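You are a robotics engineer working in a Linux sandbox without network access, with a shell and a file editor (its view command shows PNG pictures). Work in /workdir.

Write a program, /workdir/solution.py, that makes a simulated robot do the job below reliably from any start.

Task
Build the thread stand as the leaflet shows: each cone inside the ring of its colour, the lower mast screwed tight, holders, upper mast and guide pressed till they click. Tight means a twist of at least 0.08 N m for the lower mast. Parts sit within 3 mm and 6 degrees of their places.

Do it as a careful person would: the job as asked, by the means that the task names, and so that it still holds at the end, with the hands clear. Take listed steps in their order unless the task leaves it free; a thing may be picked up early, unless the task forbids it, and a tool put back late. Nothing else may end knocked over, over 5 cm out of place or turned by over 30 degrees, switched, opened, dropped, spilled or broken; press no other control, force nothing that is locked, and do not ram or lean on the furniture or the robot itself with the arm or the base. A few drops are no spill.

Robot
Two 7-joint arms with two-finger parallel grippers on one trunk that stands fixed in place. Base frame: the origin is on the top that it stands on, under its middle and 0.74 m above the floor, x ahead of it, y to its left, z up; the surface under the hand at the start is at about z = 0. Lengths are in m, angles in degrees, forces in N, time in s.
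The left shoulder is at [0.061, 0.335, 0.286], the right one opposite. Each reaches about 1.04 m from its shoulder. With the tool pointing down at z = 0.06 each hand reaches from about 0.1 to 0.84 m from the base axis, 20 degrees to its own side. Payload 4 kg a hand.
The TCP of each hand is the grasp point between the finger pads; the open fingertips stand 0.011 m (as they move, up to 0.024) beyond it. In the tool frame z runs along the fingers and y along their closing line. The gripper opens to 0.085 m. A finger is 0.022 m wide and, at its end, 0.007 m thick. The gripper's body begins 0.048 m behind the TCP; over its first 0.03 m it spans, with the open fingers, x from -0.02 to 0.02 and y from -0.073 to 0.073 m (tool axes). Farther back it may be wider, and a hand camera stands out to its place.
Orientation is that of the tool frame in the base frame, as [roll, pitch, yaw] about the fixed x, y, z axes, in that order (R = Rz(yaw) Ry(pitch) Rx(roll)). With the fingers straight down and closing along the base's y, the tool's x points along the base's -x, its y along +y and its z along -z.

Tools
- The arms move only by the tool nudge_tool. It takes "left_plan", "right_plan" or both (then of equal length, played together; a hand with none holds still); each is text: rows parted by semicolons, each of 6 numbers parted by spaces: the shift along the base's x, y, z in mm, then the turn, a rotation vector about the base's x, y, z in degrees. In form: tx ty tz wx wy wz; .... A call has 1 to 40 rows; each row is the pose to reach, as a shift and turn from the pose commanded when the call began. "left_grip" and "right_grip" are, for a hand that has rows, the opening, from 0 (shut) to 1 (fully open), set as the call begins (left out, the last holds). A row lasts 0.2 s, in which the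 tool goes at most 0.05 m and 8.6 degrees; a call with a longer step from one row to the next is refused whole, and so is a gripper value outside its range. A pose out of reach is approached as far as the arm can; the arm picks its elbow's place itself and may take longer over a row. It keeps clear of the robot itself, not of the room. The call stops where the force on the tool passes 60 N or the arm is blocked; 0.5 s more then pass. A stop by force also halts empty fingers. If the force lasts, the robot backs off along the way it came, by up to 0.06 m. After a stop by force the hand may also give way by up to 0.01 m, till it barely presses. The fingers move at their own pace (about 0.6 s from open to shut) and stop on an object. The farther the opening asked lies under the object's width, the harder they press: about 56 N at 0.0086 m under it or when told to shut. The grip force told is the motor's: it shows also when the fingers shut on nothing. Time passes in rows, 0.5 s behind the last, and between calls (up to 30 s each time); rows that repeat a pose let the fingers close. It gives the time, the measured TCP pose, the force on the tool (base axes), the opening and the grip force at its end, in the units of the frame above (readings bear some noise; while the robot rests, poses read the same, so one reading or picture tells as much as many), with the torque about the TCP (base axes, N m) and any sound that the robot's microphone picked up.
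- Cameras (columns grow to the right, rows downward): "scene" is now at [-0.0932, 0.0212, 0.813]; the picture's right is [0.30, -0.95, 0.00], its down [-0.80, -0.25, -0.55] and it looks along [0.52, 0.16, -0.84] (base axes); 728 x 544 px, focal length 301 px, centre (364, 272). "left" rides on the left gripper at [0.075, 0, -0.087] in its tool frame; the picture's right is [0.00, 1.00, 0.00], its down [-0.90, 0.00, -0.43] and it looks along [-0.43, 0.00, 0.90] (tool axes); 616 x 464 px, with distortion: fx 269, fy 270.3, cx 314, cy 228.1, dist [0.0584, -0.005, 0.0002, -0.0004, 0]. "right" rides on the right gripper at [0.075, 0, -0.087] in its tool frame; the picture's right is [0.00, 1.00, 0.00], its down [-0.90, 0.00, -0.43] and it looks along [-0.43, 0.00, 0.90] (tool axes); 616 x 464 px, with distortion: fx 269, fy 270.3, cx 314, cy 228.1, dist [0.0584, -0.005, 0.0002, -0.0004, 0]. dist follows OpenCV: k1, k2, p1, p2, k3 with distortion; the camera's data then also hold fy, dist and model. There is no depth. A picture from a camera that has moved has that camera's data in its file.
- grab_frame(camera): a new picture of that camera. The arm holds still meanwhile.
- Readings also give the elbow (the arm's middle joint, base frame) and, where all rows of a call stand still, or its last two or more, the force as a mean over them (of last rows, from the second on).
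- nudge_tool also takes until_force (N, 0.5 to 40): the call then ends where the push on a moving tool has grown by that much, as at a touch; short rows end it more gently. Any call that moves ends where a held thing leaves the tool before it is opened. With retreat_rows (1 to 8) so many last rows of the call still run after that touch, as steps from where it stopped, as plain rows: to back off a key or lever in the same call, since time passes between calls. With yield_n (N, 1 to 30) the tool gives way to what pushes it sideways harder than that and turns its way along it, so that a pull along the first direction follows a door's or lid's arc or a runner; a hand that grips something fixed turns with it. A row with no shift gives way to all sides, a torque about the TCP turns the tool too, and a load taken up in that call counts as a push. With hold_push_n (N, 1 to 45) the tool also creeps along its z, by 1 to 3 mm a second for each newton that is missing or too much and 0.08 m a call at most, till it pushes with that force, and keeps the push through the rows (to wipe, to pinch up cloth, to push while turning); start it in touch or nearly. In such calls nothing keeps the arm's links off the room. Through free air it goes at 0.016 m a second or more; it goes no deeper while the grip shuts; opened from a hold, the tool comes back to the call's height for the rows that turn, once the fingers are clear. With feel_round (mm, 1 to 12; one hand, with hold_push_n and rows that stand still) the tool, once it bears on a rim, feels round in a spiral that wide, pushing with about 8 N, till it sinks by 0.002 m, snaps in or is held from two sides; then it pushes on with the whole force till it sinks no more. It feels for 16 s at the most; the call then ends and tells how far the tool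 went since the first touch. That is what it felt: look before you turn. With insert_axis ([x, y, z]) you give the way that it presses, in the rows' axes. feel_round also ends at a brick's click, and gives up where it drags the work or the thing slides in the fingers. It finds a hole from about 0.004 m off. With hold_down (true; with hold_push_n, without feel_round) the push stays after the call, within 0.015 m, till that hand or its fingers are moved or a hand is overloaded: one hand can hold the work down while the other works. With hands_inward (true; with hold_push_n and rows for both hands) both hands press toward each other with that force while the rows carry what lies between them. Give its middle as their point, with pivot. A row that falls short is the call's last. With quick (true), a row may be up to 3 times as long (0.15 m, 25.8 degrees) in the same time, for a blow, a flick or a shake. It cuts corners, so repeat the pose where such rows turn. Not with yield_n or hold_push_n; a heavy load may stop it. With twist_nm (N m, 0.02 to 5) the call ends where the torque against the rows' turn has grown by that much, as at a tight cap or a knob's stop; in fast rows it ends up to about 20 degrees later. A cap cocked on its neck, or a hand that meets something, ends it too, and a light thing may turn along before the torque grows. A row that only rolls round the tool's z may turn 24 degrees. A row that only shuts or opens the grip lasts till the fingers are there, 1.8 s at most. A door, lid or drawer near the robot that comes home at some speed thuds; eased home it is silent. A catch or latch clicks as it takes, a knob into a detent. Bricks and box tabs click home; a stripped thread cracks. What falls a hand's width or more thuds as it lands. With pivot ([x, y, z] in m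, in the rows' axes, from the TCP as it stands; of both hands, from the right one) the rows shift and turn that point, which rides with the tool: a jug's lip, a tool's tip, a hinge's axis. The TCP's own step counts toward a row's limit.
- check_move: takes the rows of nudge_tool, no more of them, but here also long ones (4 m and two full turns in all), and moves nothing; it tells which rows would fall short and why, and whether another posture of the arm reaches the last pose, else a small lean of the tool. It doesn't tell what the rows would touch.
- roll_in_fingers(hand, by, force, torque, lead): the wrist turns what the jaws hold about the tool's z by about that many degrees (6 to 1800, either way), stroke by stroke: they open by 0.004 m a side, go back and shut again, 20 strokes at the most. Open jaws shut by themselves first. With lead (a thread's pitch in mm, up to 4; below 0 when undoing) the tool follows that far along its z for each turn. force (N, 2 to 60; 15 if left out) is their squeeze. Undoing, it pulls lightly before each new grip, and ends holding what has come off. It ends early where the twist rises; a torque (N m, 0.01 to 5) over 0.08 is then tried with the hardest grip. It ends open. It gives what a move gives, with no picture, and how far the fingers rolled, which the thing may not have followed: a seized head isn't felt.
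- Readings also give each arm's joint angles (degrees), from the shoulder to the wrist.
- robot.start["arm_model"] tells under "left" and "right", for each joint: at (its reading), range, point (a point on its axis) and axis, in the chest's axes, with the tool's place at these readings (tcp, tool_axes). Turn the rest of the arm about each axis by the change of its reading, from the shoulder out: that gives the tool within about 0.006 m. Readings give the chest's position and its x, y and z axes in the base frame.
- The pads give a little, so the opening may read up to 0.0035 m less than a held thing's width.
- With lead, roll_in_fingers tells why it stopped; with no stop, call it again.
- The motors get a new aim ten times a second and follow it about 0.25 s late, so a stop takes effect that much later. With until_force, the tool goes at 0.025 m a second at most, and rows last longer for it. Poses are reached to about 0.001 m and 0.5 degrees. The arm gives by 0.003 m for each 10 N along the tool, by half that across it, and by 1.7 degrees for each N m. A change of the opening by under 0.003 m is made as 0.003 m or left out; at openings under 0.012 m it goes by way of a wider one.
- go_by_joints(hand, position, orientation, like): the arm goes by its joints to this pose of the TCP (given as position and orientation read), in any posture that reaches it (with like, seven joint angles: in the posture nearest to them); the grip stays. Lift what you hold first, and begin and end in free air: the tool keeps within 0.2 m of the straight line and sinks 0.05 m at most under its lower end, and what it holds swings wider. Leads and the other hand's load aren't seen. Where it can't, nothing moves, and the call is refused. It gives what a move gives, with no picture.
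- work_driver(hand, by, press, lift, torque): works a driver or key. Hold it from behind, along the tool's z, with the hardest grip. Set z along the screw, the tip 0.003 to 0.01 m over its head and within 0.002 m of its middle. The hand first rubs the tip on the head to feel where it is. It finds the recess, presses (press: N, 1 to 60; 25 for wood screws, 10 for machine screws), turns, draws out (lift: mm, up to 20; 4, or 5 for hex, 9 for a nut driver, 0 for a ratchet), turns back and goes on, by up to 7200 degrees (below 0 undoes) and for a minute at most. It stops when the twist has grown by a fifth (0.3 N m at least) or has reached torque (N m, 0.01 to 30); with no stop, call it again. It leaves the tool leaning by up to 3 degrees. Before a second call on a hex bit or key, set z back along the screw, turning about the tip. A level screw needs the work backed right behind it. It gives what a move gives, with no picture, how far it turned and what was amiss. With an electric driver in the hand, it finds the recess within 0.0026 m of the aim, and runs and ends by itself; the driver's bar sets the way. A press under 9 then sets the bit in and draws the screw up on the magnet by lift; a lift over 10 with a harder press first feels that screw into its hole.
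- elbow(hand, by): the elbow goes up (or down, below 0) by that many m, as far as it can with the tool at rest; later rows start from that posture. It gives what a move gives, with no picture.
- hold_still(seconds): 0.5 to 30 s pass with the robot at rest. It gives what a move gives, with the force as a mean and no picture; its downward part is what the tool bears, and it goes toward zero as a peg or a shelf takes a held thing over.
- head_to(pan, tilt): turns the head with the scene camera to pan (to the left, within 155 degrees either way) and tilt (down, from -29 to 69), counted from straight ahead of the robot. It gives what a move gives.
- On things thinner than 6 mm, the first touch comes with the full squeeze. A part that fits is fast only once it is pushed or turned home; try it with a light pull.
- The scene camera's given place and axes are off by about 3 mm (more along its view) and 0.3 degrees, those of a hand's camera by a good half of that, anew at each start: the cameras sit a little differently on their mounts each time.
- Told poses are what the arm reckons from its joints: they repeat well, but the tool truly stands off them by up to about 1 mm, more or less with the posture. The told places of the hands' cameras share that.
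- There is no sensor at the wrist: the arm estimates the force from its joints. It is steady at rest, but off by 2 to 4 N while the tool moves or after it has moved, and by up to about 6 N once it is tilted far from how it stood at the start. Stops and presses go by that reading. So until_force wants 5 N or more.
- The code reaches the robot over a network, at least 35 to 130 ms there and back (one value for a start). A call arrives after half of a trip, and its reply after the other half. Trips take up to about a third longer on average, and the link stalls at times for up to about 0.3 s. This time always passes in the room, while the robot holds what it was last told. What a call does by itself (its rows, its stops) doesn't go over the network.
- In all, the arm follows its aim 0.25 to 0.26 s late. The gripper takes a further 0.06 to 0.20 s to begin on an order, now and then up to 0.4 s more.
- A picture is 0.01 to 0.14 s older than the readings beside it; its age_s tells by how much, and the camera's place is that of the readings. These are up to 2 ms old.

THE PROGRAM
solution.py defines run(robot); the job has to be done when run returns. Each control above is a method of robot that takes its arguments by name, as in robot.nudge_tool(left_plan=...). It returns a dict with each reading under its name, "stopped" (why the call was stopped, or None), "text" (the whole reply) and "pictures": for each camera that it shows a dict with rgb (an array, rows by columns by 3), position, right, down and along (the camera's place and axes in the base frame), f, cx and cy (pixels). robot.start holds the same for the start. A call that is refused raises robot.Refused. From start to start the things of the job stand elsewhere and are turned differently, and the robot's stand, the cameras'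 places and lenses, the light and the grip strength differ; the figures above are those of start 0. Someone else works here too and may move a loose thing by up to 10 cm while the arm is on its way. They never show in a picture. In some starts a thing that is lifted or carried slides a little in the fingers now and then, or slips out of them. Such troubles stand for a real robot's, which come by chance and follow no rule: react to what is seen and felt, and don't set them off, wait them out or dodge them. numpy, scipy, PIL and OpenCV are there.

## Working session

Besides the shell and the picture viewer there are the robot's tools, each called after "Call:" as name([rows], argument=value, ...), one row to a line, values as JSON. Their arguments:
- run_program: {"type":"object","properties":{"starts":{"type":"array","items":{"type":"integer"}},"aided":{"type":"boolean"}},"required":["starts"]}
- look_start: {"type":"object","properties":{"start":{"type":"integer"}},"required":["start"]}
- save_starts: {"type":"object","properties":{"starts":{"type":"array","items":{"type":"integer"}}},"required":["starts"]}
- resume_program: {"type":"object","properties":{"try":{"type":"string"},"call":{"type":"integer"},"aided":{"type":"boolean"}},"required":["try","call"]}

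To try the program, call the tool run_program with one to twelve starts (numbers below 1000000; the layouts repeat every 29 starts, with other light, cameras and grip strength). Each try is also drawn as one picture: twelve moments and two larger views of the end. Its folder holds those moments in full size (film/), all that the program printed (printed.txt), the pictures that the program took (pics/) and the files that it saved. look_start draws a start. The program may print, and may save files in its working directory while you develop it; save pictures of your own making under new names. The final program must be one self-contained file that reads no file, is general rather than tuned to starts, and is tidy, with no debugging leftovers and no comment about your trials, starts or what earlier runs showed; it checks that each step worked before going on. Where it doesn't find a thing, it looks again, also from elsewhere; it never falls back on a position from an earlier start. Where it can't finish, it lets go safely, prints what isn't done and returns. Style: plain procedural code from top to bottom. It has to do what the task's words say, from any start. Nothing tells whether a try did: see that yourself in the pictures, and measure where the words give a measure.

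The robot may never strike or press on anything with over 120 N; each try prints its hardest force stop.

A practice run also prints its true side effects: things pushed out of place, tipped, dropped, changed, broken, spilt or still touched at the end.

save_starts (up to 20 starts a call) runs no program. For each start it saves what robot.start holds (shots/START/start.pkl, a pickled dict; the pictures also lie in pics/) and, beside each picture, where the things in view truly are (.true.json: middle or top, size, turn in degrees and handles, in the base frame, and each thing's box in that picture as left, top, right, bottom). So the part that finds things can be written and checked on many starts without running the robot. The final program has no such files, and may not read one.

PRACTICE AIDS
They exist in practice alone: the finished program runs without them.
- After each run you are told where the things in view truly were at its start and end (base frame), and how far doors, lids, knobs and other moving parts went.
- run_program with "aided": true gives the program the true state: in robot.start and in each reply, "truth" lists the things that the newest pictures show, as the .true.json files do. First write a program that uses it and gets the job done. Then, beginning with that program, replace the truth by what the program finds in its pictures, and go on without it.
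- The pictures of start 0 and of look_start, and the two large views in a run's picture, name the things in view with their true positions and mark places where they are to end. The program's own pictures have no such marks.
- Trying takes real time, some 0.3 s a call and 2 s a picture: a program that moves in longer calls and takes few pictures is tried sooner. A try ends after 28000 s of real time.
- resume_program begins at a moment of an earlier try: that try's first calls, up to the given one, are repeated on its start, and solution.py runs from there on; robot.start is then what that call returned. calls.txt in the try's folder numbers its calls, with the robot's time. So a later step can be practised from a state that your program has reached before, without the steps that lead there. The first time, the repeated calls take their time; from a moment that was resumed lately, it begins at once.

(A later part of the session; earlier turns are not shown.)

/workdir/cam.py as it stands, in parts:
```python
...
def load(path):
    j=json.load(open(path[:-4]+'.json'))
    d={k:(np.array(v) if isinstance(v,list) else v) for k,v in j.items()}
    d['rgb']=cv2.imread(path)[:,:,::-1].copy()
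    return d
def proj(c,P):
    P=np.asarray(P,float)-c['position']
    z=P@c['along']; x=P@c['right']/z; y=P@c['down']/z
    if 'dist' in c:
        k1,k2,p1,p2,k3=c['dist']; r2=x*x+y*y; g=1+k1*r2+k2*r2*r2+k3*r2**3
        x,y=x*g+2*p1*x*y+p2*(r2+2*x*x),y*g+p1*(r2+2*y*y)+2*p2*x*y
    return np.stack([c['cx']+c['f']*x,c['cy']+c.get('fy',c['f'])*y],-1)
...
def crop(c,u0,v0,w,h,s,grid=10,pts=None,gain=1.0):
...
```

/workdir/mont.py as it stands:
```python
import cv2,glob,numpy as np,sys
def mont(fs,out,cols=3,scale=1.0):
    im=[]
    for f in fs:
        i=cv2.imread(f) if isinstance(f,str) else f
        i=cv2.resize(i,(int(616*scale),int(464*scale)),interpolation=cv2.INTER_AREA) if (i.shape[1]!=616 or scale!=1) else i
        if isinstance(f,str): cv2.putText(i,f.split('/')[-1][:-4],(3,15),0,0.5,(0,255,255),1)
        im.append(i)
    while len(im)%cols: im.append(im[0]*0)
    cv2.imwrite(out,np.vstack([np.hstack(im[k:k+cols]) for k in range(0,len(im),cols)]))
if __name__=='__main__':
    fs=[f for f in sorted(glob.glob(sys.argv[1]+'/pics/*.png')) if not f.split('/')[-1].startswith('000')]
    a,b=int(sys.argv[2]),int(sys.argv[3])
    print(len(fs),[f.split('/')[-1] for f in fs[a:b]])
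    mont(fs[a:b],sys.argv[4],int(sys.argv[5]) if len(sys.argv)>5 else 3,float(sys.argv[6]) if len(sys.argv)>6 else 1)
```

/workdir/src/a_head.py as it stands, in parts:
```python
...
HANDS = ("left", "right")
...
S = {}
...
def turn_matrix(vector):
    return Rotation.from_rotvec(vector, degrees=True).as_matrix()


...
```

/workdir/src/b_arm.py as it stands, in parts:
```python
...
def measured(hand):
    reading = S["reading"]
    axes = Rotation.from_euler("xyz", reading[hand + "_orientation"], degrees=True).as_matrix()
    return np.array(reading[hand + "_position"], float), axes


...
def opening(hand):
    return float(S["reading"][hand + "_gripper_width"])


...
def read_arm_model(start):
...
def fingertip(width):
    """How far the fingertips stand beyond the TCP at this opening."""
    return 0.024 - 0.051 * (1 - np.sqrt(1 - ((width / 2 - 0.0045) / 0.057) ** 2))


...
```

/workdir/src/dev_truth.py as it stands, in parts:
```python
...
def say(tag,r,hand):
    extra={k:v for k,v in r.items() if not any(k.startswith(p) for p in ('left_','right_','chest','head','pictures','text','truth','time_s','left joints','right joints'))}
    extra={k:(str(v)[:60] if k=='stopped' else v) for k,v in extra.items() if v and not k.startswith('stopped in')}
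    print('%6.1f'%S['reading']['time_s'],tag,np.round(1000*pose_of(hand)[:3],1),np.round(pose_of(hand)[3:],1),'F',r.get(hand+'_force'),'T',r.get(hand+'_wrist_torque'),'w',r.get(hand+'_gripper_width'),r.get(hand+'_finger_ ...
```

View /workdir/tmp/m.jpg

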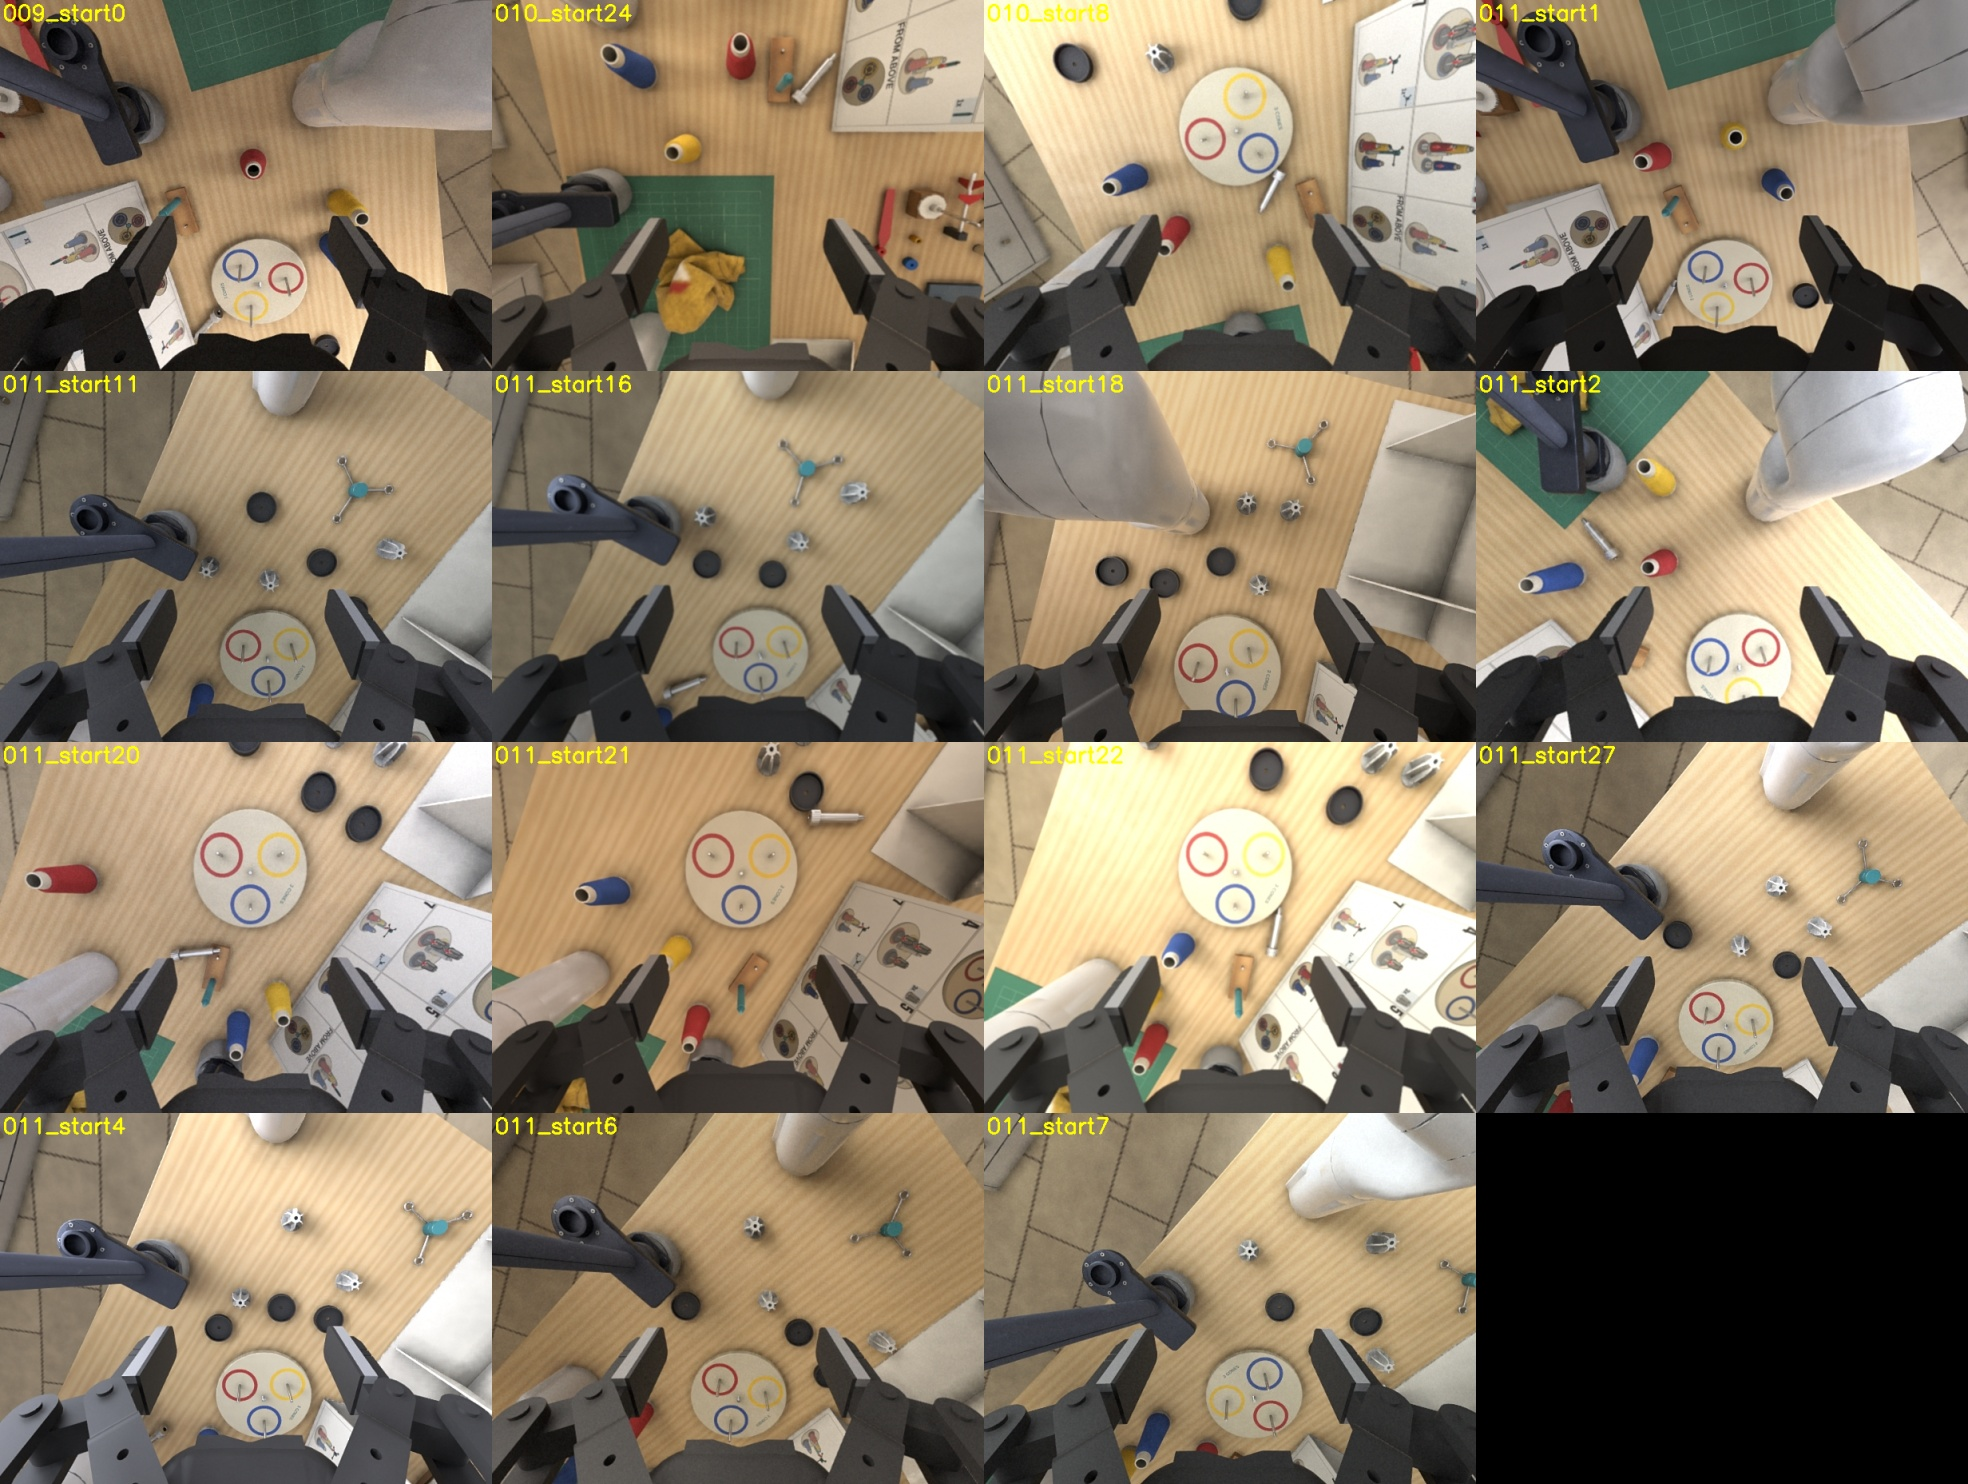

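```bash
cd /workdir && cat > tmp/col.py <<'EOF'
import sys;sys.path.insert(0,'/workdir')
from cam import *
import glob,collections
from scipy import ndimage
def feats(rgb):
    l=np.log(cv2.GaussianBlur(rgb.astype(np.float32),(0,0),0.8)+6)
    return l[...,0]-l[...,1],l[...,1]-l[...,2],l[...,1]
D=collections.defaultdict(list);T=[]
for r in sorted(glob.glob('runs/009_start0')+glob.glob('runs/010*')+glob.glob('runs/011*')):
    try: tr=json.load(open(r+'/truth.json'))
    except: continue
    fs=[f for f in sorted(glob.glob(r+'/pics/*.png')) if not f.split('/')[-1].startswith('000')]
    tt=[]
    for f,t in zip(fs,tr[1:]):
        c=load(f);a,b,L=feats(c['rgb'])
        ok=(c['rgb'].max(-1)<250)&(a>0.04)&(a<0.42)&(b>0.17)&(b<0.55)&(L>4.3)
        if 'scene' in f: continue
        H,ea,eb=np.histogram2d(a[ok],b[ok],[np.arange(0,0.45,0.01),np.arange(0.1,0.6,0.01)])
        i,j=np.unravel_index(ndimage.gaussian_filter(H,1.5).argmax(),H.shape);ta,tb=ea[i]+.005,eb[j]+.005
        m=(abs(a-ta)<0.05)&(abs(b-tb)<0.06);tl=np.median(L[m]);tt.append((ta,tb,np.exp(tl)))
        for x in t:
            n=x['name'];p=np.array(x['centre'])
            if 'cone' in n and 'thread' in n: pts=[p*[1,1,0]+[0,0,0.03]]
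            elif n=='cone cup': pts=[p+[0.012,0,0],p+[-0.012,0,0]]
            elif n=='cone holder': pts=[p+[0,0,-0.005],p+[0.006,0,0.015],p+[-0.006,0.004,0.005]]
            elif n in('lower mast','upper mast'): pts=[p]
            elif n=='thread stand base': pts=[p*[1,1,0]+[0.085*np.cos(np.radians(x['yaw']-30+k)),0.085*np.sin(np.radians(x['yaw']-30+k)),0.016] for k in (0,240)]
            elif n=='peg block': pts=[p]
            elif n=='thread guide': pts=[p+[0,0,0.011]-0.015*np.array([np.cos(np.radians(x['yaw']-90)),np.sin(np.radians(x['yaw']-90)),0])]
            else: continue
            if n=='thread stand base':
                for k,nm in enumerate(('red ring','blue ring','yellow ring')):
                    an=np.radians(x['yaw']-90+120*k);u,v=np.round(proj(c,p*[1,1,0]+[0.095*np.cos(an),0.095*np.sin(an),0.016])).astype(int)
                    if 20<u<596 and 20<v<250: D[nm].append((a[v,u]-ta,b[v,u]-tb,L[v,u]-tl))
            for q in pts:
                u,v=np.round(proj(c,q)).astype(int)
                if 60<u<556 and 20<v<250: D[n].append((a[v,u]-ta,b[v,u]-tb,L[v,u]-tl))
        g=(a<-0.25)&(b>0.05)&(np.arange(464)[:,None]<250)
        if g.sum()>5000: D['mat'].append((np.median(a[g])-ta,np.median(b[g])-tb,np.median(L[g])-tl))
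    print(r,' '.join('%.2f,%.2f,%d'%t for t in tt))
np.set_printoptions(precision=2,suppress=True)
for n,v in D.items():
    v=np.array(v);print('%-20s'%n,len(v),*[np.percentile(v[:,k],[3,15,50,85,97]) for k in range(3)])
EOF
python3 tmp/col.py
```

```text
runs/009_start0 0.15,0.24,169 0.12,0.17,148 0.15,0.22,198 0.18,0.25,130 0.17,0.25,139 0.18,0.26,156 0.20,0.28,134
runs/010_start24 0.15,0.31,114 0.15,0.30,161 0.20,0.35,97 0.21,0.36,88 0.21,0.35,93 0.21,0.35,89 0.23,0.36,143
runs/010_start8 0.15,0.27,178 0.15,0.26,197 0.17,0.27,188 0.18,0.31,137 0.18,0.31,144 0.15,0.28,171 0.15,0.27,171
runs/011_start1 0.15,0.25,171 0.15,0.25,184 0.15,0.24,186 0.18,0.29,121 0.17,0.29,134 0.15,0.23,174 0.17,0.26,141
runs/011_start11 0.21,0.31,121 0.15,0.20,114 0.14,0.26,139 0.14,0.26,142 0.15,0.26,127 0.14,0.23,156 0.12,0.22,140
runs/011_start16 0.15,0.28,140 0.14,0.27,153 0.14,0.26,140 0.14,0.27,141 0.14,0.26,137 0.12,0.24,159 0.12,0.24,152
runs/011_start18 0.11,0.26,137 0.11,0.26,147 0.11,0.26,157 0.18,0.31,137 0.20,0.31,152 0.18,0.29,159
runs/011_start2 0.14,0.21,155 0.14,0.21,158 0.14,0.20,151 0.17,0.25,100 0.14,0.23,151 0.14,0.22,192 0.15,0.24,178
runs/011_start20 0.11,0.18,164 0.11,0.18,183 0.11,0.18,176 0.11,0.18,176 0.12,0.19,163 0.12,0.19,149 0.15,0.19,171
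runs/011_start21 0.20,0.26,186 0.20,0.26,167 0.18,0.25,170 0.20,0.27,151 0.20,0.27,156 0.20,0.27,157 0.23,0.34,155
runs/011_start22 0.15,0.27,197 0.12,0.23,206 0.17,0.28,213 0.17,0.28,174 0.18,0.29,174 0.17,0.30,194 0.17,0.30,213
runs/011_start27 0.12,0.24,132 0.12,0.25,138 0.15,0.27,154 0.15,0.28,138 0.17,0.27,144 0.15,0.23,181 0.15,0.24,170
runs/011_start4 0.21,0.26,140 0.21,0.26,137 0.17,0.25,130 0.15,0.24,131 0.15,0.24,136 0.14,0.21,176 0.14,0.22,200
runs/011_start6 0.23,0.37,145 0.23,0.37,147 0.21,0.35,112 0.21,0.35,110 0.21,0.35,102 0.18,0.32,138 0.20,0.33,142
runs/011_start7 0.23,0.32,141 0.21,0.31,153 0.23,0.32,127 0.23,0.32,134 0.15,0.29,143 0.15,0.28,169 0.15,0.28,163
yellow thread cone   26 [-0.05 -0.03  0.05  0.1   0.11] [-0.2   0.01  0.71  0.81  0.84] [-2.1  -0.35 -0.18  0.06  0.14]
mat                  34 [-0.6  -0.57 -0.55 -0.54 -0.54] [-0.11 -0.1  -0.09 -0.09 -0.06] [-0.53 -0.44 -0.34 -0.28 -0.26]
cone cup             121 [-0.19 -0.16 -0.15 -0.14 -0.12] [-0.34 -0.31 -0.29 -0.27 -0.25] [-1.08 -0.99 -0.9  -0.7  -0.45]
cone holder          221 [-0.16 -0.15 -0.14 -0.11 -0.07] [-0.29 -0.25 -0.24 -0.2  -0.16] [-0.75 -0.38  0.08  0.26  0.56]
thread guide         26 [-0.79 -0.77 -0.73 -0.68 -0.42] [-0.33 -0.32 -0.32 -0.3  -0.22] [-0.23 -0.16 -0.09 -0.02  0.21]
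upper mast           18 [-0.7  -0.63 -0.44 -0.37 -0.32] [-0.27 -0.25 -0.22 -0.19 -0.14] [-0.61 -0.57 -0.49 -0.39 -0.29]
peg block            18 [-0.01  0.07  0.11  0.12  0.14] [-0.05  0.05  0.07  0.1   0.11] [-0.33 -0.28 -0.24 -0.11  0.02]
red ring             15 [0.23 0.39 0.51 0.54 0.56] [-0.28 -0.24 -0.23 -0.21 -0.19] [-0.7  -0.69 -0.6  -0.38 -0.21]
blue ring            15 [-0.37 -0.36 -0.3  -0.23 -0.21] [-0.74 -0.68 -0.62 -0.53 -0.49] [-0.58 -0.55 -0.51 -0.36 -0.29]
yellow ring          15 [-0.12 -0.04  0.    0.02  0.02] [0.23 0.34 0.44 0.52 0.53] [0.1  0.13 0.17 0.25 0.52]
thread stand base    30 [-0.16 -0.12 -0.11 -0.1  -0.1 ] [-0.2  -0.16 -0.15 -0.14 -0.13] [0.11 0.15 0.18 0.28 0.39]
blue thread cone     21 [-0.47 -0.44 -0.42 -0.12 -0.1 ] [-0.8  -0.76 -0.74 -0.22 -0.19] [-1.03 -0.96 -0.82 -0.46  0.01]
lower mast           26 [-0.17 -0.16 -0.14 -0.13 -0.12] [-0.3  -0.29 -0.27 -0.23 -0.22] [-0.18  0.03  0.16  0.3   0.37]
red thread cone      27 [-0.12 -0.01  0.87  0.89  0.91] [-0.29 -0.27 -0.24 -0.2  -0.16] [-1.41 -1.36 -1.18 -0.17  0.03]
```

```bash
cd /workdir && cat > src/d1_camera.py <<'EOF'


# ---------------------------------------------------------------- pictures

def aim_camera(view):
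    """Sets the view's place and axes from the told ones and what is known of the camera's mount."""
    mount = S["mount"][view["camera"]]
    view["position"] = view["told position"] + mount[:3] @ view["told axes"]
    view["axes"] = turn_matrix(mount[3:]) @ view["told axes"]


def project(view, points):
    """Pixel column, row and depth of points."""
    local = (points - view["position"].astype(points.dtype)) @ view["axes"].T.astype(points.dtype)
    depth = np.maximum(local[..., 2], 0.01)
    x, y = local[..., 0] / depth, local[..., 1] / depth
    k1, k2, p1, p2, k3 = view["dist"]
    r2 = np.minimum(x * x + y * y, 3)
    gain = 1 + r2 * (k1 + r2 * (k2 + r2 * k3))
    return (view["cx"] + view["f"] * (x * gain + 2 * p1 * x * y + p2 * (r2 + 2 * x * x)),
            view["cy"] + view["fy"] * (y * gain + 2 * p2 * x * y + p1 * (r2 + 2 * y * y)), depth)


def pixels(view, points):
    return np.stack(project(view, points)[:2], -1)


def sample(image, u, v):
    """The image at these places, and 0 outside it."""
    shape, count = np.shape(u), np.size(u)
    maps = [np.resize(np.clip(a, -9, 9999).astype(np.float32), (count // 1024 + 1, 1024)) for a in (u, v)]
    values = cv2.remap(image, *maps, cv2.INTER_LINEAR, borderMode=cv2.BORDER_CONSTANT)
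    return values.reshape(-1, *image.shape[2:])[:count].reshape(*shape, *image.shape[2:])


def ramp(values, low, high):
    return np.clip((values - low) / (high - low), 0, 1).astype(np.float32)


def disk(radius):
    return cv2.getStructuringElement(cv2.MORPH_ELLIPSE, (2 * radius + 1, 2 * radius + 1))


def fill_hull(mask, view, points):
    hull = cv2.convexHull(np.round(np.clip(pixels(view, np.asarray(points, float)), -3000, 3000)).astype(np.int32))
    cv2.fillConvexPoly(mask, hull, 1)


def gripper_mask(view, p, axes, width):
    """The pixels that the hand's own fingers cover."""
    mask, tip, half = np.zeros(view["rgb"].shape[:2], np.uint8), fingertip(width), width / 2
    pad = [(half - 0.001, tip), (half + 0.007, tip), (half + 0.015, tip - 0.038), (half - 0.001, tip - 0.038)]
    joint = [(half + 0.002, tip - 0.034), (half + 0.024, tip - 0.028), (half + 0.026, tip - 0.05), (half + 0.002, tip - 0.05)]
    inner = [(half - 0.001, tip - 0.040), (half + 0.012, tip - 0.036), (0.024, -0.085), (0.006, -0.085)]
    outer = [(half + 0.012, tip - 0.034), (half + 0.025, tip - 0.030), (0.068 + 0.16 * width, -0.05 - 0.2 * width), (0.04, -0.085)]
    palm = [(0, -0.047), (0.012, -0.047), (0.036, -0.056), (0.04, -0.085), (0, -0.085)]
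    for corners, depth in ((pad, 0.0115), (joint, 0.014), (inner, 0.0195), (outer, 0.014), (palm, 0.02)):
        for side in (-1, 1):
            fill_hull(mask, view, [p + axes @ (x, side * y, z) for y, z in corners for x in (-depth, depth)])
    return cv2.dilate(mask, disk(2)) > 0


def colour_classes(view):
    """How much each pixel looks like each material, judged against the colour of the table."""
    rgb = cv2.GaussianBlur(view["rgb"], (0, 0), 0.7)
    red, green, blue = np.log(rgb + 6).transpose(2, 0, 1)
    warm, sallow = red - green, green - blue
    usual = S.get("table colour", (0.17, 0.27))
    likely = (view["open"] > 0) & (rgb.max(-1) < 250) & (green > 4.1)
    bins = [centre + np.linspace(-0.125, 0.125, 26) for centre in usual]
    counts = ndimage.gaussian_filter(np.histogram2d(warm[likely], sallow[likely], bins)[0], 1.5)
    counts *= ramp(bins[1][1:], 0.15, 0.2)
    peak = np.unravel_index(counts.argmax(), counts.shape)
    view["table colour"] = bins[0][peak[0]] + 0.005, bins[1][peak[1]] + 0.005
    warm, sallow = warm - view["table colour"][0], sallow - view["table colour"][1]
    warm = np.where(rgb[..., 0] > 250, np.maximum(warm, 0), warm)
    glare = ramp(rgb[..., 1], 246, 252) * ramp(rgb[..., 2], 249, 241)
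    sallow = sallow * (1 - glare) + np.maximum(sallow, 0) * glare
    table = ramp(abs(warm), 0.15, 0.11) * ramp(sallow, -0.15, -0.10) * ramp(sallow, 0.24, 0.16) * view["open"]
    small = cv2.resize(np.dstack([table, table * green]), None, fx=0.125, fy=0.125, interpolation=cv2.INTER_AREA)
    small = cv2.GaussianBlur(small, (0, 0), 3) + 0.01 * small.mean((0, 1)) + 1e-6
    light = green - cv2.resize(small[..., 1] / small[..., 0], green.shape[::-1])
    grey = ramp(sallow, -0.11, -0.19) * ramp(sallow, -0.52, -0.42) * ramp(warm, -0.33, -0.26) * ramp(warm, 0.15, 0.05)
    leafy = sallow - 0.3 * warm
    view["class"] = {
        "table": table, "grey": grey, "dark": grey * ramp(light, -0.25, -0.5), "pale": grey * ramp(light, -0.9, -0.55),
        "red": ramp(warm, 0.15, 0.35) * ramp(sallow, 0.02, -0.08), "blue": ramp(sallow, -0.38, -0.5) * ramp(leafy, -0.3, -0.38),
        "yellow": ramp(sallow, 0.14, 0.3) * ramp(abs(warm), 0.35, 0.25),
        "teal": ramp(warm, -0.26, -0.36) * ramp(leafy, 0.03, -0.02) * ramp(leafy, -0.33, -0.25),
        "mat": ramp(warm, -0.26, -0.36) * ramp(leafy, -0.01, 0.03),
        "wood": ramp(warm + 0.4 * sallow, 0.05, 0.11) * ramp(warm, 0.3, 0.22) * ramp(sallow, -0.08, -0.02) * ramp(sallow, 0.3, 0.2)}


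def edge_maps(view):
    """For each pixel, the direction of its edge as a doubled angle, weighted by how sure the edge is."""
    tone = np.sqrt(view["rgb"] + 4)
    view["tone"] = cv2.GaussianBlur(tone + 1.2 * (tone - tone.mean(-1, keepdims=True)), (0, 0), 0.7)
    gx, gy = (cv2.Sobel(view["tone"], -1, dx, 1 - dx, scale=0.125) for dx in (1, 0))
    xx, xy, yy = (gx * gx).sum(-1), (gx * gy).sum(-1), (gy * gy).sum(-1)
    view["edges"] = np.dstack([xx - yy, 2 * xy]) * (view["open"] / (xx + yy + 0.06))[..., None]


def make_view(camera, picture):
    view = {"camera": camera, "rgb": np.asarray(picture["rgb"], np.float32), "told position": np.array(picture["position"], float),
            "told axes": np.array([picture["right"], picture["down"], picture["along"]], float),
            "f": float(picture["f"]), "fy": float(picture.get("fy", picture["f"])), "cx": float(picture["cx"]), "cy": float(picture["cy"]),
            "dist": [float(k) for k in picture.get("dist", [0] * 5)]}
    aim_camera(view)
    view["open"] = np.ones(view["rgb"].shape[:2], np.float32)
    if camera in HANDS:
        view["tool"] = measured(camera)
        view["open"][gripper_mask(view, *view["tool"], opening(camera))] = 0
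    colour_classes(view)
    edge_maps(view)
    return view


def snap(camera):
    return make_view(camera, S["robot"].grab_frame(camera=camera)["pictures"][camera])
EOF
cat > dev.py <<'EOF'
import sys,glob,json,time,pickle,os
sys.path.insert(0,'/workdir')
import cam
from mont import mont
for f in ['a_head','b_arm','c_room','d1_camera','d2_fit','d3_find','e_grasp','f_survey']:
    if os.path.exists('/workdir/src/%s.py'%f): exec(compile(open('/workdir/src/%s.py'%f).read(),f,'exec'))
np.set_printoptions(precision=4,suppress=True,linewidth=170)
def reset(start=3):
    S.clear();st=pickle.load(open('/workdir/shots/%d/start.pkl'%(start%29),'rb'))
    S.update(reading=dict(st),mount={c:np.zeros(6) for c in HANDS+('scene',)},things=[],built=[],sightings=[]);read_arm_model(st)
CA=np.array([[0,1,0],[-0.902,0,-0.431],[-0.431,0,0.902]])
def load_view(path,width=0.0853):
    c=cam.load(path);name=path[:-4].split('_')[-1]
    if name in HANDS:
        A=np.array([c['right'],c['down'],c['along']]);axes=Rotation.from_matrix(A.T@CA).as_matrix()
        S['reading'][name+'_position']=c['position']-axes@[0.075,0,-0.087]
        S['reading'][name+'_orientation']=Rotation.from_matrix(axes).as_euler('xyz',degrees=True);S['reading'][name+'_gripper_width']=width
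    v=make_view(name,c);v['path']=path;return v
def pics(run): return [f for f in sorted(glob.glob(run+'/pics/*.png')) if not f.split('/')[-1].startswith('000')]
def bgr(v): return v['rgb'][:,:,::-1].astype(np.uint8).copy()
PAL={'table':(0,90,140),'grey':(160,160,160),'dark':(-100,-100,-100),'red':(0,0,255),'blue':(255,0,0),'yellow':(0,255,255),'teal':(255,255,0),'mat':(0,140,0),'wood':(140,0,100)}
def classes(v):
    im=sum(v['class'][k][...,None]*np.array(c) for k,c in PAL.items())*v['open'][...,None]
    return np.clip(im,0,255).astype(np.uint8)
EOF
cat > tmp/t.py <<'EOF'
exec(open('dev.py').read())
reset();out=[]
for p,w in (('012_start3/pics/015_right',.0149),('012_start3/pics/098_left',.058),('012_start3/pics/167_right',.036),('011_start22/pics/'+pics('runs/011_start22')[-1].split('/')[-1][:-4],.0853),('011_start11/pics/'+pics('runs/011_start11')[-1].split('/')[-1][:-4],.0853),('010_start24/pics/'+pics('runs/010_start24')[-1].split('/')[-1][:-4],.0853)):
    t0=time.time();v=load_view('runs/%s.png'%p,w);print(time.time()-t0,v['table colour'])
    im=np.clip(bgr(v)*1.3,0,255).astype(np.uint8);cs,_=cv2.findContours(v['open'].astype(np.uint8),cv2.RETR_LIST,1);cv2.drawContours(im,cs,-1,(0,255,0),1)
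    e=v['edges'];hsv=np.dstack([(np.degrees(np.arctan2(e[...,1],e[...,0]))%360)/2,255+0*e[...,0],255*np.linalg.norm(e,axis=-1)]).astype(np.uint8)
    out+=[im,classes(v),cv2.cvtColor(hsv,cv2.COLOR_HSV2BGR)]
mont(out,'tmp/m.jpg',3,0.72)
EOF
python3 tmp/t.py
```

```text
0.15154290199279785 (np.float64(0.23), np.float64(0.33))
0.0822758674621582 (np.float64(0.23), np.float64(0.34))
0.06283426284790039 (np.float64(0.22000000000000003), np.float64(0.32000000000000006))
0.05198788642883301 (np.float64(0.16000000000000003), np.float64(0.30000000000000004))
0.059546470642089844 (np.float64(0.13), np.float64(0.23000000000000004))
0.057520389556884766 (np.float64(0.22000000000000003), np.float64(0.36))
```

View /workdir/tmp/m.jpg

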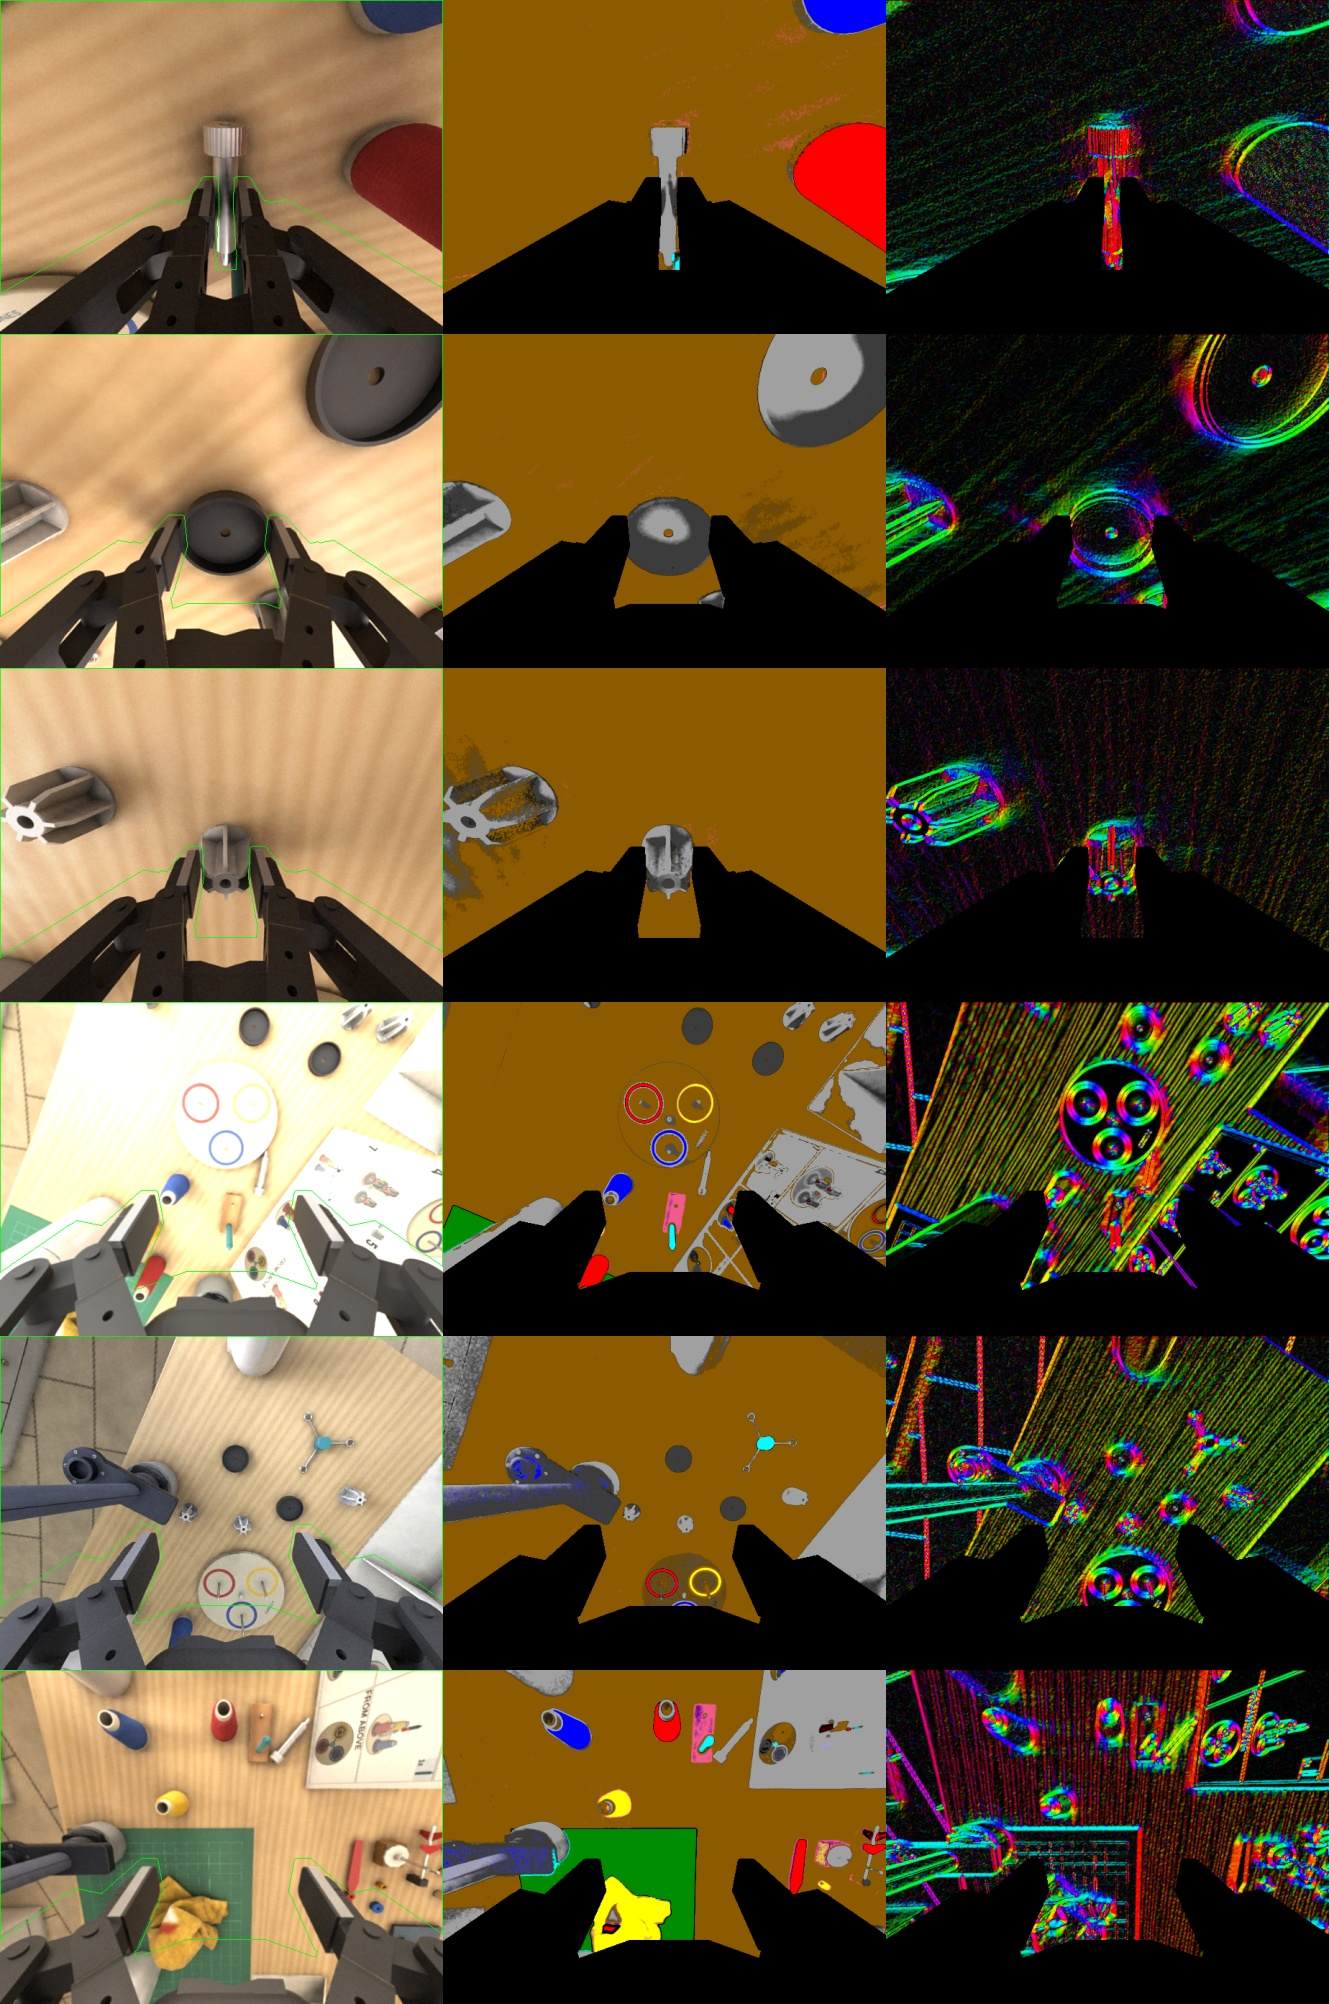

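```bash
cd /workdir && cat > tmp/t.py <<'EOF'
exec(open('dev.py').read())
reset()
v=load_view(pics('runs/011_start22')[-1]);r=cv2.GaussianBlur(v['rgb'],(0,0),1)
for n,(u,w) in dict(t1=(180,100),t2=(260,30),t3=(420,20),t4=(450,150),base=(310,100),p1=(560,215),p2=(600,230),p3=(540,140),p4=(600,60),p5=(450,240),mast=(366,235)).items(): print(n,r[w,u].round())
import collections
for s in range(29):
    for c in ('scene','left','right'):
        im=cv2.imread('shots/%d/pics/000_%s.png'%(s,c))[:,:,::-1]
        f=(im[...,1]>248).mean()
        if f>0.12: 
            b=im[...,2][im[...,1]>248];print(s,c,round(f,2),np.percentile(im.reshape(-1,3),99.5,axis=0),np.histogram(b,np.arange(176,264,8))[0]*100//len(b))
a=cv2.imread('runs/012_start3/pics/294_right.png') if 0 else None
out=[]
for p in ('012_start3/pics/015_right','012_start3/pics/096_left','005_start3/pics/024_left'):
    c=cam.load('runs/%s.png'%p);out.append(cam.crop(c,0,240,340,224,3,20,gain=2.0))
cv2.imwrite('tmp/c.png',np.vstack(out))
EOF
python3 tmp/t.py
```

```text
t1 [255. 255. 205.]
t2 [254. 245. 187.]
t3 [255. 254. 195.]
t4 [254. 230. 168.]
base [255. 255. 237.]
p1 [255. 255. 251.]
p2 [255. 255. 252.]
p3 [255. 255. 240.]
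p4 [254. 255. 247.]
p5 [255. 255. 249.]
mast [244. 242. 234.]
22 right 0.16 [255. 255. 250.] [ 0  0  5 12 11 13 15 26  9  4]
26 right 0.27 [255. 255. 255.] [ 0  0  0  4  7  6  5  4  8 63]
```

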